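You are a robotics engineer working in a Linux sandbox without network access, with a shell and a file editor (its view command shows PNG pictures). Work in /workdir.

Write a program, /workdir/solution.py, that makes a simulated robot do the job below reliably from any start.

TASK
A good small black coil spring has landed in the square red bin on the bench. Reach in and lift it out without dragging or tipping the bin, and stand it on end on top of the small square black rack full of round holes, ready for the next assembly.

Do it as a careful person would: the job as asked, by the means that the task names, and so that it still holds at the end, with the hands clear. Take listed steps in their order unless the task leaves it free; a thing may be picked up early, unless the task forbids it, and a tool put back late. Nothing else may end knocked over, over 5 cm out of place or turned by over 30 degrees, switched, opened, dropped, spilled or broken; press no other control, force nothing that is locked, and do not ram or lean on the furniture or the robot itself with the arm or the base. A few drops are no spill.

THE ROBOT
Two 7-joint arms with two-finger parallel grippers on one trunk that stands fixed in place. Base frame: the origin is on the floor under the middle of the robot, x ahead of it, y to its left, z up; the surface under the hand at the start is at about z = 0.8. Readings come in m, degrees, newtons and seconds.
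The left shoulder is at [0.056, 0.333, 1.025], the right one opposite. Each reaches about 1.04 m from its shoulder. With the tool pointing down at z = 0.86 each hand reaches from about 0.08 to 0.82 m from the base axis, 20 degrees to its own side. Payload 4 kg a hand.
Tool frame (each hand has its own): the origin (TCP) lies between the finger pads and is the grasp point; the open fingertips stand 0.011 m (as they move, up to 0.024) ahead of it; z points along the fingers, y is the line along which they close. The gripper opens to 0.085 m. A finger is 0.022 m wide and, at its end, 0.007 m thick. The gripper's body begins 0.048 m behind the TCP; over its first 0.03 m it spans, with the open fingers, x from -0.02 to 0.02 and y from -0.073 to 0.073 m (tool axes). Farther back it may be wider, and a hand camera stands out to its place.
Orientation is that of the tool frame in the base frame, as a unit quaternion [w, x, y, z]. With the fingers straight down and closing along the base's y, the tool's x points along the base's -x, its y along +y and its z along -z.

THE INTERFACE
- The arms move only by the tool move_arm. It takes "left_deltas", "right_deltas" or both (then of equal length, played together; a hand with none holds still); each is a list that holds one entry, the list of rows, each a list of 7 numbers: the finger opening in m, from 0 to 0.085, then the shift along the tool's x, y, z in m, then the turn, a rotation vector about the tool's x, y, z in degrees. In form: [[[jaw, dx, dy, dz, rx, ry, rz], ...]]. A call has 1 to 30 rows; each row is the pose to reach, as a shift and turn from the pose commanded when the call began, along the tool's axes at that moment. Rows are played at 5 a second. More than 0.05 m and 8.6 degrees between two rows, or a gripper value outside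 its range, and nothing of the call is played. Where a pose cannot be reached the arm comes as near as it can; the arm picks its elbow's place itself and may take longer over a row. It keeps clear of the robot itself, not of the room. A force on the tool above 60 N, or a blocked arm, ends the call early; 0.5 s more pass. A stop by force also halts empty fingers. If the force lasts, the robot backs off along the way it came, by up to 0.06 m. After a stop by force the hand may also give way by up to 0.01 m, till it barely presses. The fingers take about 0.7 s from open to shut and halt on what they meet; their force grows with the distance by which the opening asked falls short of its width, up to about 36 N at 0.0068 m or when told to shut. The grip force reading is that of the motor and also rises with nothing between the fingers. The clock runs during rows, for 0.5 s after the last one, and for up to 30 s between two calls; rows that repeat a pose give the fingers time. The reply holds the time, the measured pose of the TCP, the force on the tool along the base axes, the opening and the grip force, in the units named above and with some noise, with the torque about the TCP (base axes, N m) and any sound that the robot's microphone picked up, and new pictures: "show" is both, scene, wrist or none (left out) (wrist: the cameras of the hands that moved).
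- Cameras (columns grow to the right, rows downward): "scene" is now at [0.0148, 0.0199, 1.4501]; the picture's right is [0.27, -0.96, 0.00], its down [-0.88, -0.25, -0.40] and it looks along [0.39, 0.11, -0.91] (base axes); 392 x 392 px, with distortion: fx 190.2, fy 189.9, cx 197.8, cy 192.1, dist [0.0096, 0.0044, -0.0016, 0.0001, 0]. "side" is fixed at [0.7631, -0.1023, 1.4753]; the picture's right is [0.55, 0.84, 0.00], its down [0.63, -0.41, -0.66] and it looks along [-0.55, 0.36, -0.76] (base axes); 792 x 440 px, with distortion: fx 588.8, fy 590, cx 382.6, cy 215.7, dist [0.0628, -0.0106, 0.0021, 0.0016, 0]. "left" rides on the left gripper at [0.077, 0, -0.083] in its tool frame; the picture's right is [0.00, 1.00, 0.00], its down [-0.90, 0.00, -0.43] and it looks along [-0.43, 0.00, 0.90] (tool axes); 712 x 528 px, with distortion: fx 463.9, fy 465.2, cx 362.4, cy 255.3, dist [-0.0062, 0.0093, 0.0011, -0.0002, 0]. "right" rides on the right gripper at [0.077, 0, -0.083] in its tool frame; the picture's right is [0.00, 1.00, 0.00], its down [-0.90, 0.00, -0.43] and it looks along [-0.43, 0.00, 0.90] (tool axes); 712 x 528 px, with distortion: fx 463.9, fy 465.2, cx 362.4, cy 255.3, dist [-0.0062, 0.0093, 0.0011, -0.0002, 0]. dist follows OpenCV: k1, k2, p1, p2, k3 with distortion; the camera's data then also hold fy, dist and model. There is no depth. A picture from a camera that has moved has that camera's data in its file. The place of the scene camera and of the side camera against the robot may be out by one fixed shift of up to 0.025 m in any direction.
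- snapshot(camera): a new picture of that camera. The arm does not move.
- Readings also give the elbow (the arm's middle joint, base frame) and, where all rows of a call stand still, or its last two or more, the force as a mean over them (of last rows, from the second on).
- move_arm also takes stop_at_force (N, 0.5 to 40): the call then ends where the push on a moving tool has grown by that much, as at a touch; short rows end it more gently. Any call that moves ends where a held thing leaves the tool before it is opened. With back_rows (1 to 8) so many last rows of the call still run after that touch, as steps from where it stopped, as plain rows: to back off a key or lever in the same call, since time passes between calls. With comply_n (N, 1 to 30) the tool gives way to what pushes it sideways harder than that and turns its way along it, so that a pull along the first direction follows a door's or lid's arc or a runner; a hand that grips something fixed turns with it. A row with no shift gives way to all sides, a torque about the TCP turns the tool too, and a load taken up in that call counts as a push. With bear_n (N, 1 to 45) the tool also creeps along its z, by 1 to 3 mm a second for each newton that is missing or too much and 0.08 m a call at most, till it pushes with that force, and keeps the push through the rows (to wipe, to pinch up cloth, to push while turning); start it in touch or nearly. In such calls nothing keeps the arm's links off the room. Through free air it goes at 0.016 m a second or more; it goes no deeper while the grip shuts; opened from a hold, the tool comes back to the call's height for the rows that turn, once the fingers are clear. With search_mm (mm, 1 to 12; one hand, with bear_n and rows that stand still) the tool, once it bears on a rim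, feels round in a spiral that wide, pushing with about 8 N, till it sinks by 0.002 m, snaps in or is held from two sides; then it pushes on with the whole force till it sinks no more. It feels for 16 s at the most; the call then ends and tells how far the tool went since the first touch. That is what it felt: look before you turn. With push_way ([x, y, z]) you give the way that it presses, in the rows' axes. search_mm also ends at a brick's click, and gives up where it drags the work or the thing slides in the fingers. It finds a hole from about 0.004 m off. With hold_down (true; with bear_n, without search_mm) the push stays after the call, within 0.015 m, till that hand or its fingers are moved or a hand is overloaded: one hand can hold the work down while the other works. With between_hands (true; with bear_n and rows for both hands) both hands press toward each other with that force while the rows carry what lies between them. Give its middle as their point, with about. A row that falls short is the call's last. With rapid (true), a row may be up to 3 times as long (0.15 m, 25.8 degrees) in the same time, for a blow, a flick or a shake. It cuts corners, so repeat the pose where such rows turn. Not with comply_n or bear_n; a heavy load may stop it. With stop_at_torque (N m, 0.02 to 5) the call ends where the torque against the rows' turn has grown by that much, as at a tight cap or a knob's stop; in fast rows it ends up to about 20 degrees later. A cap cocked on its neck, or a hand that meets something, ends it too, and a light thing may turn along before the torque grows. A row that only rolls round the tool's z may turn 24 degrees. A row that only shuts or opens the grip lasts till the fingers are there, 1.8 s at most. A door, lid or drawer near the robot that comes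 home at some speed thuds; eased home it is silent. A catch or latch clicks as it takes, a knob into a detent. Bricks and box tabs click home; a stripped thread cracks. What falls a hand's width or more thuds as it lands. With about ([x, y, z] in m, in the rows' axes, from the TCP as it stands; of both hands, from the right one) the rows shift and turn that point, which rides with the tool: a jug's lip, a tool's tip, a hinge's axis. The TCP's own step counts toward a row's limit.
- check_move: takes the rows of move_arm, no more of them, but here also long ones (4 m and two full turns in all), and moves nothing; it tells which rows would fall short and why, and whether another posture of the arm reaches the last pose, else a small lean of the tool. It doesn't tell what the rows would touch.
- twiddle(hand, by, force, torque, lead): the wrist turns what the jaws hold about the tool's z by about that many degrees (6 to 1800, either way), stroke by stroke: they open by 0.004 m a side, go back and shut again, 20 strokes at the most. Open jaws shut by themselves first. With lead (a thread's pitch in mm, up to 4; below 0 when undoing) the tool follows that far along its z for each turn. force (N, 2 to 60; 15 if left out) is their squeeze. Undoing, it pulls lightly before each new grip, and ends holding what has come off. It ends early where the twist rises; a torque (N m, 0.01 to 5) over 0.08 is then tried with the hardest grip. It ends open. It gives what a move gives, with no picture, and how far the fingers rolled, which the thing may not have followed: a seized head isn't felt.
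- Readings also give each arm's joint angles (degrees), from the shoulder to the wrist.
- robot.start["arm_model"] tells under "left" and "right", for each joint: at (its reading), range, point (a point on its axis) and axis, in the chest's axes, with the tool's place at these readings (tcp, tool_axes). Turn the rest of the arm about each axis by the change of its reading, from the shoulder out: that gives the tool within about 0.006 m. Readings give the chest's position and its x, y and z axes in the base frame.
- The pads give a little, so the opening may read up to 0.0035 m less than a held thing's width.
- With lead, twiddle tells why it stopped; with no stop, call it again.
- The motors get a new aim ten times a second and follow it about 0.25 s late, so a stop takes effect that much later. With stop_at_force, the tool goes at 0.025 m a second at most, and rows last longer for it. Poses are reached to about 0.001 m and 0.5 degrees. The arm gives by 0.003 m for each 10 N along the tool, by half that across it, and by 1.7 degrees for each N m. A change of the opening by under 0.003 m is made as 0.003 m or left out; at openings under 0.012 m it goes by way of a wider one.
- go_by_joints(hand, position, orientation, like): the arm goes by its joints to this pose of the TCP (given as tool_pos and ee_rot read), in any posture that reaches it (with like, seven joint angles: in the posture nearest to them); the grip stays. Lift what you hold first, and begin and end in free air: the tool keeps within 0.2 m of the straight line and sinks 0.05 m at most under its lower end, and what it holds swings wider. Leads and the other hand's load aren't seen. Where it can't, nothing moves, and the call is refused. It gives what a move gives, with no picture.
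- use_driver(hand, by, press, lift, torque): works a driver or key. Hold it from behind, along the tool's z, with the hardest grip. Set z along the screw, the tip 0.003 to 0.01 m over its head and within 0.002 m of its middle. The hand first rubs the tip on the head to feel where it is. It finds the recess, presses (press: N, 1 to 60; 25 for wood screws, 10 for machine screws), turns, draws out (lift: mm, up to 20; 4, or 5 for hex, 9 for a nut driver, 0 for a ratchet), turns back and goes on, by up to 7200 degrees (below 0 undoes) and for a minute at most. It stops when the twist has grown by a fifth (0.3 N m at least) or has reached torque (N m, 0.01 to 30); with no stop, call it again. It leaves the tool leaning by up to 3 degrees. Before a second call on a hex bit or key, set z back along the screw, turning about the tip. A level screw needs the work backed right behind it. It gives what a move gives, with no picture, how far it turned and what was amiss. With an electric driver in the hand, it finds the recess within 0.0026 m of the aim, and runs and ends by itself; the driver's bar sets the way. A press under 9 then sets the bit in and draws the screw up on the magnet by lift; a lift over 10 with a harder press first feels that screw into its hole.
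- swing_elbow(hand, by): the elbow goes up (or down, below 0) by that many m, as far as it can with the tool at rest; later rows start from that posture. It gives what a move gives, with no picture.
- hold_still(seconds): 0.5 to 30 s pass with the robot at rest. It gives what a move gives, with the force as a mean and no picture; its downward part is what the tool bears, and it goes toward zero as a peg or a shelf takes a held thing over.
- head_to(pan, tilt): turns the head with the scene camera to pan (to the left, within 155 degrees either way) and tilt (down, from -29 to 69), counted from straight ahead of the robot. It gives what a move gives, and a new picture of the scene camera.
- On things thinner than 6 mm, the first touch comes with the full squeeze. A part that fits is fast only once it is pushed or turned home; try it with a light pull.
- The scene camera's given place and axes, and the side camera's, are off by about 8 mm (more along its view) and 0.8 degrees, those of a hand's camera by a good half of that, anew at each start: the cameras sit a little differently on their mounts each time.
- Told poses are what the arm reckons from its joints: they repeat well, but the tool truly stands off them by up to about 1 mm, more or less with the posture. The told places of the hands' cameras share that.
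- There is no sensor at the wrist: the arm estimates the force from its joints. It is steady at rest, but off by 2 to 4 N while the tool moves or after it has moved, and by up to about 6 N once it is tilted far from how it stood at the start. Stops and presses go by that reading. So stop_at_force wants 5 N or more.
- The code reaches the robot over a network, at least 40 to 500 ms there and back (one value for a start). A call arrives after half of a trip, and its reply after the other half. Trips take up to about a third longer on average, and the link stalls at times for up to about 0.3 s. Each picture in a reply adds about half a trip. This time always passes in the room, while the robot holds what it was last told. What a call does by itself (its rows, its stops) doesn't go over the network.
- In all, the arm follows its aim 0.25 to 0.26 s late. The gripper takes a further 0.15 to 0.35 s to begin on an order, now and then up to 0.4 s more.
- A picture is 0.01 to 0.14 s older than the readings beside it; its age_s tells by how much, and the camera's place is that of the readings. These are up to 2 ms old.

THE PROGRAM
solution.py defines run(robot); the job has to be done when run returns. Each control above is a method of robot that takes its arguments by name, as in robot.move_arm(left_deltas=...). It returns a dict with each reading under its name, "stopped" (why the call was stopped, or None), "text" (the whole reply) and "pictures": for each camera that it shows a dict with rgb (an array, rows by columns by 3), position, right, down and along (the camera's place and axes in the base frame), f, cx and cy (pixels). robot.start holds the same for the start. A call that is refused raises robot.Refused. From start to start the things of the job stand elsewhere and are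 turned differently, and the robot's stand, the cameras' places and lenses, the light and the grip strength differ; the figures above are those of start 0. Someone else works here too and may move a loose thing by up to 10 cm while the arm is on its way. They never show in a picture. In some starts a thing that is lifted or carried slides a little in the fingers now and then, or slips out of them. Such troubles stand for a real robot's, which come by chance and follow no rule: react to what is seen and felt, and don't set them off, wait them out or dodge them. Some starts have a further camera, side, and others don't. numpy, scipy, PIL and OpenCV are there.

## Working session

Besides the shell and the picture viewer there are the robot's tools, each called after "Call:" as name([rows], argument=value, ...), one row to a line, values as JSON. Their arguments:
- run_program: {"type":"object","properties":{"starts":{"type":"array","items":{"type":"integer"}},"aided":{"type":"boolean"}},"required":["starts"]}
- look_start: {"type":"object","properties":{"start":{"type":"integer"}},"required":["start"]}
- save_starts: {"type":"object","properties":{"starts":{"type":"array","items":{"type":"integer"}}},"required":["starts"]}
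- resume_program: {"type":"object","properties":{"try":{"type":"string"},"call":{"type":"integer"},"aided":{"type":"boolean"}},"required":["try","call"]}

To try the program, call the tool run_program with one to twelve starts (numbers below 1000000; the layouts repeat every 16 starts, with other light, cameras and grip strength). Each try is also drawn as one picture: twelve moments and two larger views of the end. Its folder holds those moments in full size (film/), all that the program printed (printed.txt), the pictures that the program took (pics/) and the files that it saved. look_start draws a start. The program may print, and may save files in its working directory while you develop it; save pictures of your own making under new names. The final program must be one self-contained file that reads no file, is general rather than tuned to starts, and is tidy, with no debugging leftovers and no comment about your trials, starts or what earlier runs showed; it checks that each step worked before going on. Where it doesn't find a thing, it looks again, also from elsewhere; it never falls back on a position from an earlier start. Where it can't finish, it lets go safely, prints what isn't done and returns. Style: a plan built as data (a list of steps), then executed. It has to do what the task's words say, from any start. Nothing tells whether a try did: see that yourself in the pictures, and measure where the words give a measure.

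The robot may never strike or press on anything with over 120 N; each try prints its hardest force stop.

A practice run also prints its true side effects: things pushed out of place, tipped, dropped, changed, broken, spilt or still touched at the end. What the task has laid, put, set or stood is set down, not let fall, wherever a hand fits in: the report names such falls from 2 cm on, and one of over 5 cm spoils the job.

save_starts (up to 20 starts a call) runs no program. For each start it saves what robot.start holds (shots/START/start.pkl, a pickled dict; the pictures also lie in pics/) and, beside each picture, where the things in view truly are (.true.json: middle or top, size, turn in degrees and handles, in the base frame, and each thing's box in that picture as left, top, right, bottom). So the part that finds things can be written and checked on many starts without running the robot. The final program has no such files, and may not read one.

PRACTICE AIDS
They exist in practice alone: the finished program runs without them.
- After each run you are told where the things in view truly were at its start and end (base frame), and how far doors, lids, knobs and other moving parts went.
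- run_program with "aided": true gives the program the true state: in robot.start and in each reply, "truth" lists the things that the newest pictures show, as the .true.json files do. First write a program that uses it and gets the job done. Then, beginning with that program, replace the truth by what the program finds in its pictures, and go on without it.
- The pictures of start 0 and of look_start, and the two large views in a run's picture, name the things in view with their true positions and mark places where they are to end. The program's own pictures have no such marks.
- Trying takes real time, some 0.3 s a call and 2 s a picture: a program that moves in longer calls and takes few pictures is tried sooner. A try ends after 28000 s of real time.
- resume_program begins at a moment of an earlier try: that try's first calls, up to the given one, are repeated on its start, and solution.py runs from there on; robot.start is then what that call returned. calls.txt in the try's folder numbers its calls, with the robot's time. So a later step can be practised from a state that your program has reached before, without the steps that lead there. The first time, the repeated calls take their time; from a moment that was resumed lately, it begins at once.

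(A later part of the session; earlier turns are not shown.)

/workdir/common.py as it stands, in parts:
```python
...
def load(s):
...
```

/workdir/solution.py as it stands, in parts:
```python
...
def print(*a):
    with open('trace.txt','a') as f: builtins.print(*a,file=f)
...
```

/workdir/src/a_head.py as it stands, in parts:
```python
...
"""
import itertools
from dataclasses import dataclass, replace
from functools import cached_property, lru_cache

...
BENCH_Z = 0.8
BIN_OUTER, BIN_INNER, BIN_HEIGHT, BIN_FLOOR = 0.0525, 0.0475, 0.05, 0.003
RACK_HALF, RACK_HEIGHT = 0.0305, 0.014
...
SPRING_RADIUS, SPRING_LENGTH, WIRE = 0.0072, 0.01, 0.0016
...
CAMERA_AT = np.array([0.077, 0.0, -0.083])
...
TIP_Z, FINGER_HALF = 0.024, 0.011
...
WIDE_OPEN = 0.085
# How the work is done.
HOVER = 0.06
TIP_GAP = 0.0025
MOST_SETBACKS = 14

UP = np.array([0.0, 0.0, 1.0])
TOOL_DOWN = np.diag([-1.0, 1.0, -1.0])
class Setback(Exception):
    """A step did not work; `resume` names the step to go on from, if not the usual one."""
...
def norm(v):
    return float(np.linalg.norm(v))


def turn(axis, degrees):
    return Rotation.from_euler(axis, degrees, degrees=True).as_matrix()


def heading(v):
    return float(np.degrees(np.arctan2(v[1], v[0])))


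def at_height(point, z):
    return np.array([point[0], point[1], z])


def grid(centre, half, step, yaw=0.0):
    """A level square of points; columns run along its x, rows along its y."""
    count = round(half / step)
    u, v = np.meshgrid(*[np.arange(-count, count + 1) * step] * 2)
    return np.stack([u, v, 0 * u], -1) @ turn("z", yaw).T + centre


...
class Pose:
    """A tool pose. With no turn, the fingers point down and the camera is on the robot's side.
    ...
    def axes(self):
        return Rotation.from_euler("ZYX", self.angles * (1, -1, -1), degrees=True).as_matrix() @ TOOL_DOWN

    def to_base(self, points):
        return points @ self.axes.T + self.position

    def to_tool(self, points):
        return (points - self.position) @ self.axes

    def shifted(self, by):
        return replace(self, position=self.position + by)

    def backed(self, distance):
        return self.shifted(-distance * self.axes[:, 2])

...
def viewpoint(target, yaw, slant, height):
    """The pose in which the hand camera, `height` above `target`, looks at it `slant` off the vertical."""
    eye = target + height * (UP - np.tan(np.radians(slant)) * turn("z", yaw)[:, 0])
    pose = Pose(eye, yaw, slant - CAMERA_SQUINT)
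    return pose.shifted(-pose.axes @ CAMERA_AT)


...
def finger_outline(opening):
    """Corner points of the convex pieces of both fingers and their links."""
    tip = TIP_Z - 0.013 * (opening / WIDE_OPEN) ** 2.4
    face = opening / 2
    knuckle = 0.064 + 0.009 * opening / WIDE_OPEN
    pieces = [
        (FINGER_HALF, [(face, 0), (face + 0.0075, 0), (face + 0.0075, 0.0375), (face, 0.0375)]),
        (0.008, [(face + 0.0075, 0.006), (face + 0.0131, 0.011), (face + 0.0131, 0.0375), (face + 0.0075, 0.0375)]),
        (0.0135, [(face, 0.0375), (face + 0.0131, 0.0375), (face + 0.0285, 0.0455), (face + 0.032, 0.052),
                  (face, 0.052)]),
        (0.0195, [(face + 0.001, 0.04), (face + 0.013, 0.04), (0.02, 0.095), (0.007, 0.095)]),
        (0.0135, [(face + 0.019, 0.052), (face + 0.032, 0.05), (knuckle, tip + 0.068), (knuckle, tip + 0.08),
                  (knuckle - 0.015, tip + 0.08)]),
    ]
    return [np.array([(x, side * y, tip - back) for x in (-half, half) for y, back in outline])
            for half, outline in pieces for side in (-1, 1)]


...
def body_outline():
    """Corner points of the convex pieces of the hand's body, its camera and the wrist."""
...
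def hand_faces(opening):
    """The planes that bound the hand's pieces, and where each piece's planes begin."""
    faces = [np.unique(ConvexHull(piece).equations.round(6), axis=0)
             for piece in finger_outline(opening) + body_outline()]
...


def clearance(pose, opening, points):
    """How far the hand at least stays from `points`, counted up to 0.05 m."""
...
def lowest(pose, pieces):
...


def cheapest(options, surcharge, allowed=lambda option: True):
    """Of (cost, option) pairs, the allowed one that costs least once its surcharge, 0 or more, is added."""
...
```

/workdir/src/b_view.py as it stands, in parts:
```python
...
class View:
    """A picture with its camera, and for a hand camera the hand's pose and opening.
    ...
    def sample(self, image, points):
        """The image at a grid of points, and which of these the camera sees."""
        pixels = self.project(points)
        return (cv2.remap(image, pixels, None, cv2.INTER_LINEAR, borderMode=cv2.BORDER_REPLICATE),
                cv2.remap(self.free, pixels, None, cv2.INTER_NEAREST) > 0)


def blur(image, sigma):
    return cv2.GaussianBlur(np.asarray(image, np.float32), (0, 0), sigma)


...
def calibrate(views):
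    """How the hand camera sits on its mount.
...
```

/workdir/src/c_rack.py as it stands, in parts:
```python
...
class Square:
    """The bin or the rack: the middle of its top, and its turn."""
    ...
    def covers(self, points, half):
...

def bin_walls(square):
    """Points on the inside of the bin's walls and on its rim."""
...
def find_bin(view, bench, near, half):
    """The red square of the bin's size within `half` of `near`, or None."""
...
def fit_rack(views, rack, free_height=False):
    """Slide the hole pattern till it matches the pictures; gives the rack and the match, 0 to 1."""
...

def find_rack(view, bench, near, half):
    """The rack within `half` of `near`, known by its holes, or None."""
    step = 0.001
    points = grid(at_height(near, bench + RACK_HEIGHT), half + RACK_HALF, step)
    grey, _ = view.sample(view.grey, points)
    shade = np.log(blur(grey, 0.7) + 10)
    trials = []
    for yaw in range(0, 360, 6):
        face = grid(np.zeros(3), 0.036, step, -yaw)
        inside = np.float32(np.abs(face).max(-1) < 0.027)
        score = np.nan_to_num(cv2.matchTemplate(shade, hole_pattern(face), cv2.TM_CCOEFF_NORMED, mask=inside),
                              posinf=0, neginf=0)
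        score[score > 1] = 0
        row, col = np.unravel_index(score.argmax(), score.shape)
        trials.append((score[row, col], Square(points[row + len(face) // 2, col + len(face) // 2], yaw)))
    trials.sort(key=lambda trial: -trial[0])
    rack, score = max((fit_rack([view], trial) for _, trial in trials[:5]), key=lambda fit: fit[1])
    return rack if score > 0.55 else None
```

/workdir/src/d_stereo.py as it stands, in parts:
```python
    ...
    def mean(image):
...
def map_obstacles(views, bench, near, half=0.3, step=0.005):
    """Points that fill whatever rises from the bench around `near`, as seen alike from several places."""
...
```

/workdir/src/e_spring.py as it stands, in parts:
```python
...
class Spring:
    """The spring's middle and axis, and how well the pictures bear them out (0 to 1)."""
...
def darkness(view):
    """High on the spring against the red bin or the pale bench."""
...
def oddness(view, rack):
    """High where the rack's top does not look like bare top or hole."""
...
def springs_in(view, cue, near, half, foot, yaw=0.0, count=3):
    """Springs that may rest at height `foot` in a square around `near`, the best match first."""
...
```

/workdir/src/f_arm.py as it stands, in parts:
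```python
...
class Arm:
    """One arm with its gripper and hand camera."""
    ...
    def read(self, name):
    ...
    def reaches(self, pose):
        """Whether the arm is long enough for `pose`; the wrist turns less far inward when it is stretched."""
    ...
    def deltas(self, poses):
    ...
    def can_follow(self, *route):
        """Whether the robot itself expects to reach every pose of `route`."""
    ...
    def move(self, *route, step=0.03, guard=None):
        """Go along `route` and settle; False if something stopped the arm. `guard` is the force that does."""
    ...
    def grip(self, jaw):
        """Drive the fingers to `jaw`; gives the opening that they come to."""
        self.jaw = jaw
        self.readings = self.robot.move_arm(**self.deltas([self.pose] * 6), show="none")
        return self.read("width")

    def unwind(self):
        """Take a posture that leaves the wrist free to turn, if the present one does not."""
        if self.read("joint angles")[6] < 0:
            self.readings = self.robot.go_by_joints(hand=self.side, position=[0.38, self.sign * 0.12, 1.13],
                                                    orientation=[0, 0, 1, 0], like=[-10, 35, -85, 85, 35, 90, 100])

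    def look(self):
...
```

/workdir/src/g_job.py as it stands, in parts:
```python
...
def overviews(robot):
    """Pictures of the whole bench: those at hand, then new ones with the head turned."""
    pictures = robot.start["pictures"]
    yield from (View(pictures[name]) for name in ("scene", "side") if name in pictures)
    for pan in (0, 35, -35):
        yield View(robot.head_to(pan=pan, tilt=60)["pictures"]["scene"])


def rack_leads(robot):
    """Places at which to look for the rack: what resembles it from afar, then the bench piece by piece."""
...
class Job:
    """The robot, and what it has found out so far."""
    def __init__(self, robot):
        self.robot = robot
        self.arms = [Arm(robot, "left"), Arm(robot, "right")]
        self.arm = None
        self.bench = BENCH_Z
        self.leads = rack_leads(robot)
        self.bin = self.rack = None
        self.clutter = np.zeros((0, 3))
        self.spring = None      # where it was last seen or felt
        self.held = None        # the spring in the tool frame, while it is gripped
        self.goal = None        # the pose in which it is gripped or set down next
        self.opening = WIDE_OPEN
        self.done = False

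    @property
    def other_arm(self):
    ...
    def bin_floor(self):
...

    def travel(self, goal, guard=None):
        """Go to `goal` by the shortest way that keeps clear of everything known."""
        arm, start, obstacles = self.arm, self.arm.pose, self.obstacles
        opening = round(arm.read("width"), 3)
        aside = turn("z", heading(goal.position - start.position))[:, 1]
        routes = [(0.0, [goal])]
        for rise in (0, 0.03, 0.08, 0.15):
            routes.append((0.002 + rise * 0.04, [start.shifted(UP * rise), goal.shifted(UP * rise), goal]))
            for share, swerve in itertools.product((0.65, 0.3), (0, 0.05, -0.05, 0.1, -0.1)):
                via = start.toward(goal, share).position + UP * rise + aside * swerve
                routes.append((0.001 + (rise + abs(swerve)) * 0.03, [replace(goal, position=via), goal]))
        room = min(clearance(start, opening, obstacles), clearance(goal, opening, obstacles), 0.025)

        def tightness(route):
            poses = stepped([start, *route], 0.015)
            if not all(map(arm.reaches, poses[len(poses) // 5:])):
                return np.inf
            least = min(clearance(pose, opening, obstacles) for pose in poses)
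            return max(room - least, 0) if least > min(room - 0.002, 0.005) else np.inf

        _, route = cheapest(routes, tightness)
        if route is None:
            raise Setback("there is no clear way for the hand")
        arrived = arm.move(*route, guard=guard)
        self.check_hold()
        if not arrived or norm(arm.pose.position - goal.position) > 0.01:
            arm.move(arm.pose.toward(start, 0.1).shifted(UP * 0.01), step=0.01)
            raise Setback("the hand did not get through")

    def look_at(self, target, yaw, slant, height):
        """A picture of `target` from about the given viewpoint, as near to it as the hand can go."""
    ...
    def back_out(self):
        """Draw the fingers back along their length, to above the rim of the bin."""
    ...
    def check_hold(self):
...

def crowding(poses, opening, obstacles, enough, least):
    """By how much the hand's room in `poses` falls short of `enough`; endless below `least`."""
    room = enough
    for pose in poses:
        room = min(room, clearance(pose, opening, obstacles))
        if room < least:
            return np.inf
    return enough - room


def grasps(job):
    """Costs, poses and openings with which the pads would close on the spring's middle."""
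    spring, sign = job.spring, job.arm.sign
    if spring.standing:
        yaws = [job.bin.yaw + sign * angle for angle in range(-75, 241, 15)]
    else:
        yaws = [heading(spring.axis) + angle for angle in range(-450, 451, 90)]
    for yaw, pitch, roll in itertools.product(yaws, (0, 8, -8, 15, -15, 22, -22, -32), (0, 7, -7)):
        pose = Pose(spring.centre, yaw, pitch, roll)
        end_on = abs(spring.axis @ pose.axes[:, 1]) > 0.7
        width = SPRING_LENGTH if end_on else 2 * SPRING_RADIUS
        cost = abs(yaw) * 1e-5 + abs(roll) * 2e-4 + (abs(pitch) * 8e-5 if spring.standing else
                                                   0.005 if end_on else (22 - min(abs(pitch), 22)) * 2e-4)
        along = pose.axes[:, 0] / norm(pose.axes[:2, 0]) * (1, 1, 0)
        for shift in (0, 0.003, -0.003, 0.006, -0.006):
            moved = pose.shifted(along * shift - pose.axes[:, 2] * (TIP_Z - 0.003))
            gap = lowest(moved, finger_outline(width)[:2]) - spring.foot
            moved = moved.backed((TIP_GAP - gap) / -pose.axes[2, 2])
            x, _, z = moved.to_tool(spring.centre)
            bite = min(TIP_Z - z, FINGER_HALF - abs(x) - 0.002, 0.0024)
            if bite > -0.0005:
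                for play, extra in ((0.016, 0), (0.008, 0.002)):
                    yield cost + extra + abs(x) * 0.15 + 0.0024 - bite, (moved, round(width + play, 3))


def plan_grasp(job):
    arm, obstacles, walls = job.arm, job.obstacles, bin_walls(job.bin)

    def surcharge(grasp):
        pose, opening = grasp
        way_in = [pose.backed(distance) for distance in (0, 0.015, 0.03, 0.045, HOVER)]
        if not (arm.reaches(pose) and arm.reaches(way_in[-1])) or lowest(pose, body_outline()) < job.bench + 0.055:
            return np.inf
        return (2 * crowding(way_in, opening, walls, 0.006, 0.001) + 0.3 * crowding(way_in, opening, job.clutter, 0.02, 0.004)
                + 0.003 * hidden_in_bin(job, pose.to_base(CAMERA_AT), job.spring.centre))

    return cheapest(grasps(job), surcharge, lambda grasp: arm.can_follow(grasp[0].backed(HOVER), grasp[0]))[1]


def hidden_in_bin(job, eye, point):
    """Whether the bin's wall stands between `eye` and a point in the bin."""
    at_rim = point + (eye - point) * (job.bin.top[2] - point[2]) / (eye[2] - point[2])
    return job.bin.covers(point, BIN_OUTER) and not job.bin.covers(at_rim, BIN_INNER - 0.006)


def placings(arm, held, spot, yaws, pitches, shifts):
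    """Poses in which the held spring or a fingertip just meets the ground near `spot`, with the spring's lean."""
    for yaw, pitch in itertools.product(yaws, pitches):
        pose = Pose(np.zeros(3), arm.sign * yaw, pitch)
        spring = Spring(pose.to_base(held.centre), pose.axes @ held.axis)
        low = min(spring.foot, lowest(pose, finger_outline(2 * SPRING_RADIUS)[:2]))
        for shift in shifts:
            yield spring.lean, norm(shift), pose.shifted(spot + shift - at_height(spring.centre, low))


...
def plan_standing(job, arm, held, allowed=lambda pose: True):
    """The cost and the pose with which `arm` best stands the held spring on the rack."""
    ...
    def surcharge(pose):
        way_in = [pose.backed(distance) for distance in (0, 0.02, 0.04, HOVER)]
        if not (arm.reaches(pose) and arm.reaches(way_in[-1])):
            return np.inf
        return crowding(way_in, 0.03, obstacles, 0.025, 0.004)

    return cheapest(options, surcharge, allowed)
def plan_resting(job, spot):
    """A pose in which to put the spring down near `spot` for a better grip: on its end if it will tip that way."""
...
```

```bash
cd /workdir; python - <<'E'
s=open('src/c_rack.py').read()
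s=s.replace('''def find_rack(view, bench, near, half):
    """The rack within `half` of `near`, known by its holes, or None."""''','''def find_rack(view, bench, near, half, known=()):
    """The rack within `half` of `near`, told by its holes, or None. `known` holds places to try as well."""''')
s=s.replace('''    rack, score = max((fit_rack([view], trial) for _, trial in trials[:5]), key=lambda fit: fit[1])
    return rack if score > 0.55 else None''','''    fits = [fit_rack([view], trial) for trial in [*known, *(trial for _, trial in trials[:5])]]
    rack, score = max(fits, key=lambda fit: fit[1])
    return rack if score > 0.52 else None''')
open('src/c_rack.py','w').write(s)
s=open('src/b_view.py').read()
s=s.replace('''                cv2.remap(self.free, pixels, None, cv2.INTER_NEAREST) > 0)
''','''                cv2.remap(self.free, pixels, None, cv2.INTER_NEAREST) > 0)

    def shows(self, point):
        """Whether the ground just around `point` is in the picture and mostly clear of the fingers."""
        return self.sample(self.grey, grid(point, 0.01, 0.001))[1].mean() > 0.65
''')
open('src/b_view.py','w').write(s)
s=open('src/g_job.py').read()
s=s.replace('''    """Pictures of the whole bench: those at hand, then new ones with the head turned."""
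    pictures = robot.start["pictures"]
    yield from (View(pictures[name]) for name in ("scene", "side") if name in pictures)
''','''    """Pictures of the whole bench: from each camera that overlooks it, then with the head turned."""
    for camera in ("scene", "side"):
        if camera in robot.start["pictures"]:
            yield View(robot.snapshot(camera=camera)["pictures"][camera])
''')
s=s.replace('''        self.leads = rack_leads(robot)
''','')
s=s.replace('''        self.opening = WIDE_OPEN
        self.done = False
''','''        self.unmoved = False    # whether a second search found it where it had been
''')
s=s.replace('''    def travel(self, goal, guard=None):''','''    def on_rack(self, point):
        return self.rack.covers(point, RACK_HALF)

    def ground(self, point):
        """The point on the rack, the bin's floor or the bench under `point`."""
        rise = RACK_HEIGHT if self.on_rack(point) else BIN_FLOOR if self.bin.covers(point, BIN_OUTER) else 0
        return at_height(point, self.bench + rise)

    def hidden_in_bin(self, eye, point):
        """Whether the bin's wall stands between `eye` and a point in the bin."""
        at_rim = point + (eye - point) * (self.bin.top[2] - point[2]) / (eye[2] - point[2])
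        return self.bin.covers(point, BIN_OUTER) and not self.bin.covers(at_rim, BIN_INNER - 0.006)

    def cue(self, view, point):
        """`view` with the picture in which a spring at `point` would stand out."""
        return view, oddness(view, self.rack) if self.on_rack(point) else darkness(view)

    def work_with(self, arm):
        """Raise `arm` and get the other one out of its way."""
        if arm is not self.arm:
            self.arm = arm
            self.other_arm.park()
            arm.move(replace(arm.pose, position=at_height(arm.pose.position, HIGH)))
            arm.unwind()

    def travel(self, goal, guard=None):''')
a=s.index('def hidden_in_bin(job'); b=s.index('def placings')
s=s[:a]+s[b:]
s=s.replace("hidden_in_bin(job, pose","job.hidden_in_bin(pose")
open('src/g_job.py','w').write(s)
s=open('src/f_arm.py').read()
s=s.replace('''    def unwind(self):''','''    def park(self):
        self.move(Pose(np.array([0.36, self.sign * 0.36, HIGH])))

    def unwind(self):''').replace("self.sign * 0.12, 1.13]","self.sign * 0.12, HIGH]")
s=s.replace('''        self.jaw = jaw
        self.readings = self.robot.move_arm(**self.deltas([self.pose] * 6), show="none")
''','''        if jaw != self.jaw:
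            self.jaw = jaw
            self.readings = self.robot.move_arm(**self.deltas([self.pose] * 6), show="none")
''')
open('src/f_arm.py','w').write(s)
s=open('src/a_head.py').read()
s=s.replace('''HOVER = 0.06
TIP_GAP = 0.0025
''','''HIGH = 1.13         # a height of the hand that is above everything on the bench
HOVER = 0.06        # how far back the hand stops before it goes in
TIP_GAP = 0.0025    # left under the fingertips in a grip
RELEASE = 0.03      # the opening that lets the spring go
''')
open('src/a_head.py','w').write(s)
s=open('src/g_job.py').read()
s=s.replace("crowding(way_in, 0.03,","crowding(way_in, RELEASE,")
open('src/g_job.py','w').write(s)
E
cat > src/h_steps.py <<'E'
# ---------------------------------------------------------------- looking closer

def look_into_bin(job):
    """A picture from right above the bin, whose place it brings up to date."""
    for height in (0.22, 0.22, 0.3, 0.22):
        aim = job.bin_floor
        view = job.look_at(aim, 0, 6, height)
        found = find_bin(view, job.bench, aim, 0.14)
        if found:
            job.bin = found
            job.clutter = job.clutter[~found.covers(job.clutter, BIN_OUTER + 0.015)]
            if norm(job.bin_floor - aim) < 0.015:
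                return view
    raise Setback("the bin is not where it was", sight_bin)


def track_rack(job, view):
    """Bring the rack's place up to date from `view`, else from other viewpoints; gives the picture that showed it."""
    before = job.rack
    others = (job.look_at(before.top, *outlook) for outlook in ((0, 25, 0.2), (-25, 35, 0.28), (25, 35, 0.3)))
    for view in itertools.chain([view], others):
        for half in (0.02, 0.13):
            found = find_rack(view, job.bench, before.top, half, [before])
            if found and view.shows(found.top + turn("z", view.pose.yaw)[:, 0] * -0.02):
                job.rack = found
                return view
        job.back_out()
    raise Setback("the rack is not where it was")


def examine(job, spring, view):
    """The spring as fitted to `view` and to two close pictures from different sides."""
    arm, looks = job.arm, [job.cue(view, spring.centre)]
    poses = [viewpoint(spring.centre, arm.sign * yaw, slant, height)
             for slant, height in ((25, 0.17), (10, 0.19), (40, 0.22)) for yaw in (0, 90, 180, -60, 45, 135, -25)]
    usable = (pose for pose in poses if arm.reaches(pose) and clearance(pose, WIDE_OPEN, job.obstacles) > 0.015
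              and not job.hidden_in_bin(pose.to_base(CAMERA_AT), spring.centre) and arm.can_follow(pose))
    for pose in itertools.islice(usable, 2):
        job.travel(pose)
        looks.append(job.cue(arm.look(), spring.centre))
    return fit_spring(looks, spring.centre, job.ground(spring.centre)[2])


def sightings(job):
    """Each likely spring with its picture: in the bin, on the rack or on the bench, nearest its last place first."""
    def in_bin():
        view = look_into_bin(job)
        return view, springs_in(view, darkness(view), job.bin_floor, BIN_INNER - 0.004, job.bin_floor[2], job.bin.yaw)

    def on_rack():
        view = track_rack(job, job.look_at(job.rack.top, 0, 20, 0.2))
        return view, springs_in(view, oddness(view, job.rack), job.rack.top, RACK_HALF - 0.004, job.rack.top[2],
                                job.rack.yaw)

    def on_bench(place):
        view = job.look_at(place, 0, 12, 0.26)
        found = springs_in(view, darkness(view), place, 0.09, job.bench, count=8)
        return view, [spring for spring in found if job.ground(spring.centre)[2] == job.bench]

    last = at_height(job.spring.centre, job.bench)
    searches = [(norm(job.bin_floor - last) - BIN_OUTER, in_bin), (norm(job.rack.top - last) - RACK_HALF, on_rack)]
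    for place in grid(last, 0.14, 0.14).reshape(-1, 3):
        if 0.2 < place[0] < 0.8:
            searches.append((norm(place - last) + 0.01, partial(on_bench, place)))
    for _, search in sorted(searches, key=lambda entry: entry[0]):
        view, found = search()
        yield from ((spring, view) for spring in found[:3] if spring.match > 0.42)


def confirm_spring(job):
    """Check that the spring is still in place, if the hand camera can tell."""
    spring, view = job.spring, job.arm.look()
    if view.shows(spring.centre) and not job.hidden_in_bin(view.eye, spring.centre) and not job.unmoved:
        seen = fit_spring([job.cue(view, spring.centre)], spring.centre, spring.foot)
        if seen.match < 0.45 or norm((seen.centre - spring.centre)[:2]) > 0.0035:
            raise Setback("the spring is no longer where it was seen")


def confirm_rack(job):
    """Check that the rack is still under the spring."""
    before, pose = job.rack, job.arm.pose
    track_rack(job, job.arm.look())
    if norm(job.rack.top - before.top) > 0.006 or norm(job.arm.pose.position - pose.position) > 0.002:
        raise Setback("the rack is no longer where it was seen")


# ---------------------------------------------------------------- putting the spring down

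def touch_down(job):
    """From above the goal, lower the spring till the ground bears it."""
    arm, heights = job.arm, [np.inf]
    arm.move(job.goal.backed(0.012), step=0.005, guard=8)
    while len(heights) < 4:
        job.check_hold()
        if arm.move(job.goal.backed(-0.005), step=0.0007, guard=5):
            raise Setback("nothing bears the spring where it should")
        job.check_hold()
        heights.append(arm.pose.position[2] - job.goal.position[2])
        if heights[-1] < 0.002 or (heights[-1] < 0.012 and heights[-2] - heights[-1] < 0.001):
            return
    raise Setback("the hand meets something on the way down")


def let_go(job):
    arm = job.arm
    arm.move(arm.pose.shifted(UP * 0.0008))
    job.spring = Spring(arm.pose.to_base(job.held.centre), UP)
    job.held = None
    if arm.grip(RELEASE) < RELEASE - 0.005:
        raise Setback("the fingers did not open")
    arm.move(arm.pose.backed(HOVER), step=0.008)


def rest_spring(job):
    """Put the held spring down in the middle of the bin."""
    job.back_out()
    job.goal = plan_resting(job, job.bin_floor)
    if job.goal is None:
        raise Setback("there is no place to put the spring down")
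    job.travel(job.goal.backed(HOVER), guard=12)
    touch_down(job)
    let_go(job)


# ---------------------------------------------------------------- the steps

def sight_bin(job):
    for view in overviews(job.robot):
        found = find_bin(view, job.bench, (0.5, 0), 0.45)
        if found:
            job.bin, job.spring = found, Spring(found.top, UP)
            return
    job.arm = None
    for arm in job.arms:
        arm.park()
    raise Setback("the red bin is not in sight")


def sight_rack(job):
    for lead in rack_leads(job.robot):
        job.work_with(min(job.arms, key=lambda arm: norm(arm.shoulder - lead)))
        view = job.look_at(at_height(lead, job.bench + 0.04), 0, 33, 0.31)
        job.rack = find_rack(view, job.bench, lead, 0.1)
        if job.rack:
            return
    raise Setback("the black rack is not in sight")


def survey(job):
    """From several sides: how the hand camera sits, just where the rack is, and what stands around it."""
    arm = job.arm
    arm.grip(WIDE_OPEN)
    outlooks = [(-27, 36, 0.31), (-14, 34, 0.31), (0, 33, 0.31), (11, 33, 0.31), (24, 35, 0.31),
                (6, 23, 0.34), (-7, 42, 0.29)]
    views = [job.look_at(at_height(job.rack.top, job.bench + 0.04), *outlook) for outlook in outlooks]
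    arm.mount = calibrate(views)
    views = [View(view.picture, arm.mount, view.pose, view.opening) for view in views]
    rack = find_rack(views[2], job.bench, job.rack.top, 0.03)
    rack, match = fit_rack(views, rack, free_height=True) if rack else (None, 0)
    if match < 0.6:
        raise Setback("the pictures of the rack do not agree")
    if abs(rack.top[2] - RACK_HEIGHT - job.bench) > 0.004:
        job.bench = rack.top[2] - RACK_HEIGHT
    job.rack, _ = fit_rack(views, Square(at_height(rack.top, job.bench + RACK_HEIGHT), rack.yaw))
    clutter = map_obstacles(views, job.bench, job.rack.top)
    job.clutter = clutter[~job.rack.covers(clutter, 0.02)]


def choose_hand(job):
    """Change to the other hand if it has clearly more room at the rack."""
    upright = Spring(np.array([0, 0, TIP_Z - TIP_GAP]), np.array([0, 0, 1.0]))
    own, other = (plan_standing(job, arm, upright)[0] for arm in (job.arm, job.other_arm))
    if other < own - 0.005:
        job.work_with(job.other_arm)
        survey(job)


def find_spring(job):
    job.back_out()
    job.arm.grip(WIDE_OPEN)
    for spring, view in sightings(job):
        if not (spring.standing and spring.match > 0.68 and job.bin.covers(spring.centre, BIN_INNER)):
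            spring = examine(job, spring, view)
        if spring.match > 0.5:
            job.unmoved = job.spring.match > 0 and norm(spring.centre - job.spring.centre) < 0.002
            job.spring = spring
            return
    raise Setback("the spring is not in sight")


def reach_for_spring(job):
    arm, grasp = job.arm, plan_grasp(job)
    if grasp is None:
        raise Setback("the fingers have no room beside the spring")
    job.goal, opening = grasp
    arm.grip(opening)
    job.travel(job.goal.backed(HOVER))
    confirm_spring(job)
    if not arm.move(job.goal, step=0.005, guard=8):
        if arm.pose.position[2] > job.goal.position[2] + 0.003:
            raise Setback("the fingers met something on the way in")
        arm.move(arm.pose.backed(0.001))
    confirm_spring(job)


def grip_spring(job):
    arm, opening = job.arm, job.arm.jaw
    width = arm.grip(0.0)
    if not 0.7 * SPRING_LENGTH < width < 2.5 * SPRING_RADIUS:
        arm.grip(opening)
        raise Setback("the fingers did not close on the spring")
    end_on = width < (SPRING_LENGTH + 2 * SPRING_RADIUS) / 2 - 0.001
    axis = np.array([0, 1.0, 0]) if end_on else job.spring.axis @ arm.pose.axes * (1, 0, 1)
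    job.held = Spring(arm.pose.to_tool(job.spring.centre) * (1, 0, 1), axis / norm(axis))


def lift_spring(job):
    job.arm.move(job.goal.backed(HOVER), step=0.008)
    job.check_hold()


def carry_spring(job):
    arm = job.arm
    job.back_out()
    job.check_hold()
    _, job.goal = plan_standing(job, arm, job.held, lambda pose: arm.can_follow(pose.backed(HOVER), pose))
    if job.goal is None:
        rest_spring(job)
        raise Setback("the spring needs another grip to be stood on the rack", find_spring)
    job.travel(job.goal.backed(HOVER), guard=12)
    confirm_rack(job)


def stand_spring(job):
    touch_down(job)
    confirm_rack(job)


def check_result(job):
    """With the hand drawn clear, see that the spring stands well within the rack's top."""
    job.arm.grip(RELEASE)
    near = track_rack(job, job.arm.look())
    looks = [job.cue(near, job.rack.top)]
    job.travel(job.arm.pose)
    far = job.look_at(job.rack.top, 0, 33, 0.24)
    looks.append(job.cue(far, job.rack.top))
    spring = fit_spring(looks, job.spring.centre, job.rack.top[2])
    if not (spring.standing and spring.match > 0.5 and job.rack.covers(spring.centre, RACK_HALF - SPRING_RADIUS)):
        raise Setback("the spring does not stand on the rack")


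def give_up(job):
    """Leave the spring in the bin if it is still held, and lift the hand clear."""
    for action in (rest_spring, let_go, Job.back_out):
        with suppress(Setback, job.robot.Refused):
            if job.arm and (job.held or action is Job.back_out):
                action(job)


# What is to be done, the function that does it, and the step to go on from if it fails.
PLAN = [
    ("find the red bin", sight_bin, sight_bin),
    ("find the black rack", sight_rack, sight_rack),
    ("survey the rack and its surroundings", survey, sight_rack),
    ("choose the hand", choose_hand, sight_rack),
    ("find the spring", find_spring, find_spring),
    ("reach for the spring", reach_for_spring, find_spring),
    ("grip the spring", grip_spring, find_spring),
    ("lift the spring out", lift_spring, find_spring),
    ("carry the spring to the rack", carry_spring, carry_spring),
    ("stand the spring on the rack", stand_spring, carry_spring),
    ("let go of the spring", let_go, find_spring),
    ("check the result", check_result, find_spring),
]


def run(robot):
    job, index, setbacks = Job(robot), 0, 0
    actions = [action for _, action, _ in PLAN]
    while index < len(PLAN):
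        name, action, fallback = PLAN[index]
        try:
            action(job)
            index += 1
        except (Setback, robot.Refused) as setback:
            print(f"Could not {name}: {setback}.")
            index = actions.index(getattr(setback, "resume", None) or fallback)
            setbacks += 1
            if setbacks > MOST_SETBACKS:
                give_up(job)
                print("Giving up. Not done: " + "; ".join(name for name, _, _ in PLAN[index:]) + ".")
                return
    print("The spring stands on the rack.")
E
sed -i 's/^import itertools$/import itertools\nfrom contextlib import suppress/; s/import cached_property, lru_cache/import cached_property, lru_cache, partial/' src/a_head.py
sed -i '/    job.travel(job.arm.pose)/d' src/h_steps.py
cat > dev/recorder.py <<'E'


# ======== DEV ONLY
import pickle as _pk, time as _tm, sys as _sys, traceback as _tb
np.set_printoptions(precision=4, suppress=True, linewidth=200)
_LOG = []
def _tr(*a):
    with open('trace.txt', 'a') as f: print(*a, file=f)
class _Rec:
    def __init__(s, r):
        s.r = r; s.start = r.start; s.Refused = r.Refused; s.T = {}; s.upd(r.start)
    def upd(s, o):
        for t in o.get('truth', []) or []:
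            if t['name'] in ('coil spring', 'black pin rack', 'reject bin') and t['centre'][2] > 0:
                p = s.T.get(t['name'])
                if p is None or np.abs(np.array(t['centre']) - p['centre']).max() > 0.0015 or abs(t.get('tilt', 0) - p.get('tilt', 0)) > 4:
                    _tr('      TRUE', t['name'], t['centre'], t.get('yaw'), t.get('tilt')); s.T[t['name']] = t
    def __getattr__(s, n):
        def f(**k):
            o = getattr(s.r, n)(**k)
            fr = [x.name for x in _tb.extract_stack()[:-1] if x.name not in ('f', 'run', '_run', '<module>', 'w')][-3:]
            if n in ('move_arm', 'go_by_joints'):
                sd = k.get('hand') or ('left' if 'left_deltas' in k else 'right')
                ax = Rotation.from_quat(np.roll(o[sd + '_ee_rot'], -1)).as_matrix()
                _tr('   ', '/'.join(fr), sd, 't', o['time_s'], o[sd + '_tool_pos'], np.round(Rotation.from_matrix(ax @ TOOL_DOWN).as_euler('ZYX', degrees=True) * (1, -1, -1)), 'w', o[sd + '_width'], 'F', o[sd + '_wrist_force'], (o['stopped'] or '')[:110], [l for l in o['text'].split('\n') if 'sound' in l or 'heard' in l or 'short' in l] or '')
            elif n == 'check_move':
                if 'short' in o['text'] and len(o) > 3: _tr('    check', o['text'][:150])
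            else: _tr('   ', '/'.join(fr), n, k)
            s.last = o; s.upd(o)
            return o
        return f
_look = Arm.look
def _l(s):
    v = _look(s); fr = [x.name for x in _tb.extract_stack()[:-1]]
    _LOG.append(dict(tag='/'.join(fr[fr.index('w') + 1:]) if 'w' in fr else '', picture=v.picture, mount=s.mount, pose=(v.pose.position, *v.pose.angles), opening=v.opening, truth=s.robot.last.get('truth'), side=s.side))
    return v
Arm.look = _l
_fs = fit_spring
def fit_spring(looks, *a, **k):
    r = _fs(looks, *a, **k)
    if r.match > 0.35 or len(looks) > 1: _tr('      fit', len(looks), r.centre, 'S' if r.standing else 'L%.0f' % heading(r.axis), round(r.match, 2))
    return r
_run = run
def run(robot):
    jobs = []
    def wrap(name, a):
        def w(job):
            jobs[:] = [job]; t = _tm.process_time(); _tr('STEP', name)
            try: a(job)
            except Setback as e:
                _tr('  SETBACK', e)
                if e.resume: e.resume = W[e.resume]
                raise
            finally: _tr('  cpu %.1f' % (_tm.process_time() - t), *([job.goal.position, job.goal.angles] if a in (reach_for_spring, carry_spring) and job.goal else []), *([job.rack.top] if a in (survey, carry_spring) and job.rack else []), *([job.bin.top, round(job.bin.yaw, 1)] if a is find_spring else []))
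        return w
    W = {a: wrap(n, a) for n, a, _ in PLAN}
    PLAN[:] = [(n, W[a], W[f]) for n, a, f in PLAN]
    try: _run(_Rec(robot))
    finally:
        j = jobs[0]
        _pk.dump(dict(log=_LOG, clutter=j.clutter, bin=j.bin and (j.bin.top, j.bin.yaw), rack=j.rack and (j.rack.top, j.rack.yaw)), open('log.pkl', 'wb'))
E
cat > dev/build.sh <<'E'
#!/bin/bash
cd /workdir
if [ "$1" = dev ]; then cat src/*.py $2 dev/recorder.py > solution.py; else cat src/*.py > solution.py; fi
python -c "import ast;ast.parse(open('/workdir/solution.py').read())"; wc -l solution.py
E
chmod +x dev/build.sh; dev/build.sh dev; python -m pyflakes solution.py 2>&1 | head; python -c "
exec(open('solution.py').read())
import time
t=time.time(); print(len(hand_faces(0.03)[0])); P=bin_walls(Square(np.array([.4,0,.85]),0)); print(len(P))
t=time.time(); print(clearance(Pose(np.array([.4,0,.83])),0.03,P),time.time()-t)
print(Pose(np.zeros(3),30,10,5).axes-turn('z',30)@TOOL_DOWN@turn('y',-10)@turn('x',5))
v=viewpoint(np.array([.5,0,.84]),0,33,.31); print(v, v.to_base(CAMERA_AT), v.axes@[-.43,0,.9])
"
```

```text
1250 solution.py
python3.13: No module named pyflakes
102
1232
0.0047393724999999845 0.0016143321990966797
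[[ 0. -0. -0.]
 [ 0. -0.  0.]
 [ 0.  0.  0.]]
Pose(position=array([0.3859, 0.    , 1.0778]), yaw=0, pitch=7.5, roll=0.0) [0.2987 0.     1.15  ] [ 0.5438  0.     -0.8362]
```

```bash
cd /workdir; cat > dev/lib.py <<'E'
import glob,pickle,time,sys,os
sys.path.insert(0,'/workdir')
for f in sorted(glob.glob('/workdir/src/*.py')): exec(compile(open(f).read(),f,'exec'))
np.set_printoptions(precision=4,suppress=True,linewidth=170)
def truth(l,n):
    for t in l.get('truth') or []:
        if t['name']==n and t['centre'][2]>0.7: return t
def getlog(r): return pickle.load(open(glob.glob(f'/workdir/runs/{r}')[-1]+'/log.pkl','rb'))
def mk(e,mount=None): return View(e['picture'],e['mount'] if mount is None else mount,Pose(*e['pose']),e['opening'])
class Fake:
    start={'chest position':[0,0,1.025],'pictures':{},**{s+k:v for s in('left','right') for k,v in {'_tool_pos':[.4,0,1.],'_ee_rot':[0,0,1,0],'_width':.085}.items()}}
    def check_move(s,**k): return {}
def fakejob(b=(.38,0),side=0):
    j=Job(Fake()); j.arm=j.arms[side]; j.bin=Square(np.array([*b,.85]),0); j.rack=Square(np.array([.55,.1,.814]),0); return j
E
cat > dev/t_cov.py <<'E'
exec(open('/workdir/dev/lib.py').read())
j=fakejob(); t0=time.time(); n=0
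O=[0,10,20,25,30,34,38]
for ox in O:
    out=[]
    for oy in O:
        j.spring=Spring(j.bin_floor+[-ox/1000,-oy/1000,.005],UP); g=plan_grasp(j); n+=1
        if g is None: out.append('        --        '); continue
        p,o=g; c=min(clearance(p.backed(d),o,bin_walls(j.bin)) for d in (0,.015,.03))
        out.append('%4d%4d%3d o%d c%.0f'%(p.yaw,p.pitch,p.roll,o*1000,c*1000)+' ')
    print(ox,'|'.join(out))
print((time.time()-t0)/n)
E
python dev/t_cov.py
```

```text
0  -45   0  0 o30 c6 |  90   0  0 o22 c7 |  90  -8  0 o22 c6 |  90   0  0 o22 c6 |  90  -8  0 o22 c6 |  90  -8  0 o22 c5 |   0   0 -7 o30 c5 
10    0   0  0 o22 c7 |  45 -15  0 o30 c6 | -75   0  7 o22 c6 |  90   0 -7 o30 c5 |  90   0 -7 o30 c4 |   0   0 -7 o30 c2 |   0   0 -7 o30 c5 
20  180   0  0 o22 c7 | 180   0 -7 o30 c5 |  45 -22  0 o22 c4 |  90   0 -7 o22 c3 |  90   0 -7 o22 c3 | 180   0  7 o30 c2 |   0   0 -7 o30 c5 
25  180   0  0 o22 c6 | 180   0 -7 o30 c5 | 180   0 -7 o22 c3 |  45 -22  0 o22 c1 |        --        | 180   0  7 o30 c2 |   0   0 -7 o30 c5 
30  180   8  0 o22 c6 | 180   0 -7 o30 c4 | 180   0 -7 o22 c3 |        --        |        --        | 180   0  7 o30 c2 |   0   0 -7 o30 c4 
34  180   8  0 o22 c5 |  90   0  7 o30 c2 |  90   0  7 o30 c2 |  90   0  7 o30 c2 |  90   0  7 o30 c2 |        --        | -15   0 -7 o30 c2 
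38   90   0  7 o30 c5 |  90   0  7 o30 c5 |  90   0  7 o30 c5 |  90   0  7 o30 c5 |  90   0  7 o30 c4 | -75   0 -7 o30 c2 |        --        
1.393832795473994
```

```bash
cd /workdir; cat > dev/x_geo.py <<'E'


def run(robot):
    arm = Arm(robot, "left"); other = Arm(robot, "right"); other.park()
    T = lambda o, n: next(t for t in o["truth"] if t["name"] == n)
    b = np.array(T(robot.start, "reject bin")["centre"])
    arm.move(Pose(at_height(arm.pose.position, HIGH))); arm.unwind()
    arm.grip(0.02)
    tip = TIP_Z - 0.013 * (0.02 / WIDE_OPEN) ** 2.4
    arm.move(Pose(at_height(b, 0.92)))
    def bin_now():
        o = robot.move_arm(**arm.deltas([arm.pose]), show="scene"); t = T(o, "reject bin"); return np.array(t["centre"]), t["yaw"], t["tilt"]
    s = 1
    for ax, gaps, reach in ((1, (0.0025, 0.005, 0.008, 0.012, 0.02, 0.03), 0.03), (0, (0.0025, 0.005, 0.008, 0.012), 0.04)):
        for gap in gaps:
            d = np.eye(3)[ax] * s; z = 0.803 + gap + tip
            arm.move(Pose(at_height(b, 0.9)), step=0.01)
            arm.move(Pose(at_height(b, z)), step=0.01, guard=8)
            arm.move(Pose(at_height(b, z) + d * reach), step=0.002)
            p = arm.pose.position; b, yaw, tilt = bin_now()
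            print("axis", ax, "side", s, "gap", round((p[2] - tip - 0.803) * 1000, 1), "tcp-bin", np.round((p - b)[:2] * 1000, 1), "yaw", yaw, "tilt", tilt, "w", arm.read("width"), arm.read("wrist_force"), b[2])
            arm.move(Pose(at_height(b, z)), step=0.005); s = -s
    arm.move(Pose(at_height(b, 0.92)))
E
cat src/*.py dev/x_geo.py > solution.py
```

```text
(no output)
```

Call:
run_program(starts=[0], aided=true)

```text
start 0: the program ran to its end; ended at 153 s after 59 calls; force stops 0; side effects: none; picture: runs/006_start0/film.png
truly, at the start (base frame, m): coil spring middle [0.38, 0.013, 0.808], turned -90.0 degrees; black pin rack middle [0.489, 0.194, 0.807], turned 88.0 degrees; reject bin middle [0.38, 0.013, 0.825], turned -90.0 degrees; housing cap middle [0.52, 0.438, 0.825], turned -90.0 degrees; cylinder housing middle [0.535, 0.368, 0.814], turned -90.0 degrees; cylinder housing middle [0.535, 0.288, 0.814], turned -90.0 degrees; housing tray middle [0.535, 0.328, 0.814], turned -90.0 degrees; assembled cylinder middle [0.52, 0.438, 0.811], turned -90.0 degrees; housing cap middle [0.525, 0.513, 0.825], turned -90.0 degrees; assembled cylinder middle [0.525, 0.513, 0.811], turned -90.0 degrees; index card middle [0.515, 0.073, 0.801], turned -90.0 degrees; workpiece pallet middle [0.532, -0.21, 0.823], turned -90.0 degrees; roller bearing middle [0.665, 0.368, 0.813], turned -90.0 degrees; roller bearing middle [0.665, 0.288, 0.813], turned -90.0 degrees; bearing tray middle [0.665, 0.328, 0.814], turned -90.0 degrees; cylinder housing middle [0.525, 0.588, 0.812], turned -90.0 degrees
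truly, at the end (base frame, m): coil spring middle [0.384, 0.017, 0.808], turned -94.0 degrees; black pin rack middle [0.489, 0.194, 0.807], turned 88.0 degrees; reject bin middle [0.38, 0.015, 0.825], turned -90.0 degrees; index card middle [0.515, 0.073, 0.801], turned -90.0 degrees; workpiece pallet middle [0.532, -0.21, 0.823], turned -90.0 degrees; cylinder housing middle [0.535, 0.288, 0.814], turned -90.0 degrees; housing tray middle [0.535, 0.328, 0.814], turned -90.0 degrees; cylinder housing middle [0.698, -0.144, 0.825], turned -90.0 degrees; cylinder housing middle [0.535, 0.368, 0.814], turned -90.0 degrees; roller bearing middle [0.665, 0.288, 0.813], turned -90.0 degrees; magazine pusher middle [0.747, -0.147, 0.825], slid to -0.0 (shut 0.0, open 0.052); bearing tray middle [0.665, 0.328, 0.814], turned -90.0 degrees
truly, parts that move: magazine pusher slides from 0 (shut) to 52 (open) mm: -0 at the start, -0 to -0 on the way, -0 at the end; right cupboard door turns from 0 (shut) to 110 (open) degrees: 0 at the start, 0 to 0 on the way, 0 at the end
axis 1 side 1 gap 4.2 tcp-bin [ 0.3 14.8] yaw -90.0 tilt 0 w 0.0205 [-0.9, 0.5, 4.6] 0.825
axis 1 side -1 gap 5.4 tcp-bin [ -0.7 -18.4] yaw -90.0 tilt 0 w 0.0205 [-1.6, 1.9, 1.4] 0.825
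axis 1 side 1 gap 8.9 tcp-bin [ 0.2 23.8] yaw -90.0 tilt 0 w 0.0205 [-2.8, 0.6, 2.9] 0.825
axis 1 side -1 gap 12.3 tcp-bin [  0.5 -24.4] yaw -90.0 tilt 0 w 0.0205 [-0.7, 0.8, 0.7] 0.825
axis 1 side 1 gap 19.7 tcp-bin [ 0.3 25.6] yaw -90.0 tilt 0 w 0.0205 [-0.4, 0.2, 0.8] 0.825
axis 1 side -1 gap 30.3 tcp-bin [  0.  -24.8] yaw -90.0 tilt 0 w 0.0205 [-0.5, 0.6, 0.8] 0.825
axis 0 side 1 gap 2.5 tcp-bin [35.9  0.6] yaw -90.0 tilt 0 w 0.0205 [-1.3, 0.1, -0.1] 0.825
axis 0 side -1 gap 5.0 tcp-bin [-34.9   0.1] yaw -90.0 tilt 0 w 0.0205 [1.0, 0.4, 0.6] 0.825
axis 0 side 1 gap 7.9 tcp-bin [37.  -0.7] yaw -90.0 tilt 0 w 0.0205 [-0.4, 0.4, 0.9] 0.825
axis 0 side -1 gap 11.5 tcp-bin [-38.1  -0.1] yaw -90.0 tilt 0 w 0.0205 [-1.4, 0.8, 1.8] 0.825
```

```bash
cd /workdir; python - <<'E'
s=open('src/a_head.py').read()
s=s.replace("(0.0195, [(face + 0.001, 0.04), (face + 0.013, 0.04), (0.02, 0.095), (0.007, 0.095)]),","(0.0195, [(face + 0.001, 0.0455), (face + 0.013, 0.0455), (0.02, 0.095), (0.007, 0.095)]),")
s=s.replace("0.0525, 0.0475, 0.05, 0.003","0.0525, 0.048, 0.05, 0.003")
open('src/a_head.py','w').write(s)
s=open('src/g_job.py').read()
a=s.index('def grasps(job)'); b=s.index('def placings')
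s=s[:a]+'''def grasps(job):
    """Costs, poses and openings with which the pads would close on the spring's middle."""
    spring, sign = job.spring, job.arm.sign
    if spring.standing:
        yaws = [job.bin.yaw + sign * angle for angle in range(-75, 241, 15)]
    else:
        yaws = [heading(spring.axis) + angle for angle in range(-450, 451, 90)]
    for yaw, pitch, roll in itertools.product(yaws, (0, 8, -8, 15, -15, 22, -22, -32), (0, 6, -6, 12, -12)):
        pose = Pose(spring.centre, yaw, pitch, roll)
        end_on = abs(spring.axis @ pose.axes[:, 1]) > 0.7
        width = SPRING_LENGTH if end_on else 2 * SPRING_RADIUS
        unfit = abs(pitch) * 8e-5 if spring.standing else 0.005 if end_on else max(22 - abs(pitch), 0) * 2e-4
        along = pose.axes[:, 0] * (1, 1, 0) / norm(pose.axes[:2, 0])
        for shift, (play, gap) in itertools.product((0, 0.003, -0.003, 0.006, -0.006), GRIP_STYLES):
            opening = round(width + play, 3)
            moved = pose.shifted(along * shift)
            moved = moved.backed((spring.foot + gap - lowest(moved, finger_outline(opening)[:2])) / -pose.axes[2, 2])
            x, _, z = moved.to_tool(spring.centre)
            bite = min(TIP_Z - z, FINGER_HALF - abs(x) - 0.002, 0.003)
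            if bite > -0.0005:
                cost = unfit + abs(yaw) * 1e-5 + abs(roll) * 2e-4 + abs(x) * 0.15 + (0.016 - play) * 0.35 - bite
                yield cost, (moved, opening)


def plan_grasp(job):
    """The pose and the opening with which to take the spring, or None."""
    arm, walls = job.arm, bin_walls(job.bin)

    def surcharge(grasp):
        pose, opening = grasp
        if not fits(job, arm, pose) or clearance(pose, SPRING_LENGTH, walls) < 0:
            return np.inf
        return (2 * crowding(pose, opening, walls, 0.0045, 0.001) + 0.3 * crowding(pose, opening, job.clutter, 0.02, 0.004)
                + 0.003 * job.hidden_in_bin(pose.to_base(CAMERA_AT), job.spring.centre))

    return cheapest(grasps(job), surcharge, lambda grasp: arm.can_follow(grasp[0].backed(HOVER), grasp[0]))[1]


'''+s[b:]
a=s.index('def crowding'); b=s.index('def grasps')
s=s[:a]+'''def fits(job, arm, pose):
    """Whether the arm can go in to `pose`, with the hand's body above the low things on the bench."""
    return (arm.reaches(pose) and arm.reaches(pose.backed(HOVER))
            and lowest(pose, body_outline()) > job.bench + BIN_HEIGHT + 0.005)


def crowding(pose, opening, obstacles, enough, least):
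    """By how much the hand's room on its way in to `pose` falls short of `enough`; endless below `least`."""
    room = enough
    for distance in np.linspace(0, HOVER, 5):
        room = min(room, clearance(pose.backed(distance), opening, obstacles))
        if room < least:
            return np.inf
    return enough - room


'''+s[b:]
s=s.replace('''        way_in = [pose.backed(distance) for distance in (0, 0.02, 0.04, HOVER)]
        if not (arm.reaches(pose) and arm.reaches(way_in[-1])):
            return np.inf
        return crowding(way_in, RELEASE, obstacles, 0.025, 0.004)
''','''        return crowding(pose, RELEASE, obstacles, 0.025, 0.004) if fits(job, arm, pose) else np.inf
''')
s=s.replace('''        way_in = [pose.backed(distance) for distance in (0, 0.02, 0.04, HOVER)]
        if not (arm.reaches(pose) and arm.reaches(way_in[-1])) or lowest(pose, body_outline()) < job.bench + 0.055:
            return np.inf
        return 2 * crowding(way_in, RELEASE, obstacles, 0.006, 0.001)
''','''        return 2 * crowding(pose, RELEASE, obstacles, 0.006, 0.002) if fits(job, arm, pose) else np.inf
''')
open('src/g_job.py','w').write(s)
s=open('src/a_head.py').read()
s=s.replace("TIP_GAP = 0.0025    # left under the fingertips in a grip\n","GRIP_STYLES = [(0.016, 0.0028), (0.008, 0.0022), (0.007, 0.0045)]   # play between the fingers, gap under their tips\n")
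open('src/a_head.py','w').write(s)
s=open('src/h_steps.py').read()
s=s.replace("TIP_Z - TIP_GAP","TIP_Z - 0.0025")
open('src/h_steps.py','w').write(s)
E
sed -i 's/O=\[0,10,20,25,30,34,38\]/O=[0,10,20,25,28,31,35,40]/' dev/t_cov.py; python dev/t_cov.py; dev/build.sh dev
```

```text
0    0   0  0 o30 c5 |  90   0  0 o30 c5 |  90   0  0 o30 c5 |  90   0  0 o30 c5 |  90   0  0 o30 c5 |  90  -8  0 o30 c4 |  90  -8  0 o30 c4 |  90  -8  0 o30 c3 
10    0   0  0 o30 c5 |  45  -8  0 o30 c5 | -75   0  6 o30 c5 | -75   0  6 o30 c4 | -75   0  6 o30 c4 | -75   0  6 o30 c2 |  75  -8  0 o30 c2 |        --        
20  180   0  0 o30 c5 |  30 -15  0 o30 c4 |  45 -15  0 o30 c3 |  75  -8 -6 o22 c4 |  60 -15  0 o22 c2 |  90   0 -6 o22 c2 |  90  -8 -6 o22 c1 |        --        
25  180   0  0 o30 c5 | 180   0 -6 o30 c6 | 195   8 -6 o22 c4 |  45 -15  0 o22 c2 |        --        |        --        |        --        |        --        
28  180   0  0 o30 c5 | 180   0 -6 o30 c6 | 180   0 -6 o22 c2 |        --        |        --        |        --        |        --        |        --        
31  180   8  0 o30 c4 | 180   0 -6 o30 c3 | 180   0 -6 o22 c2 |        --        |        --        |        --        |        --        |        --        
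35  180   8  0 o30 c4 | 195   8  0 o30 c2 | 180   8 -6 o22 c1 |        --        |        --        |        --        |        --        |        --        
40  180   8  0 o30 c3 |        --        |        --        |        --        |        --        |        --        |        --        |        --        
1.9726861268281937
1249 solution.py
```

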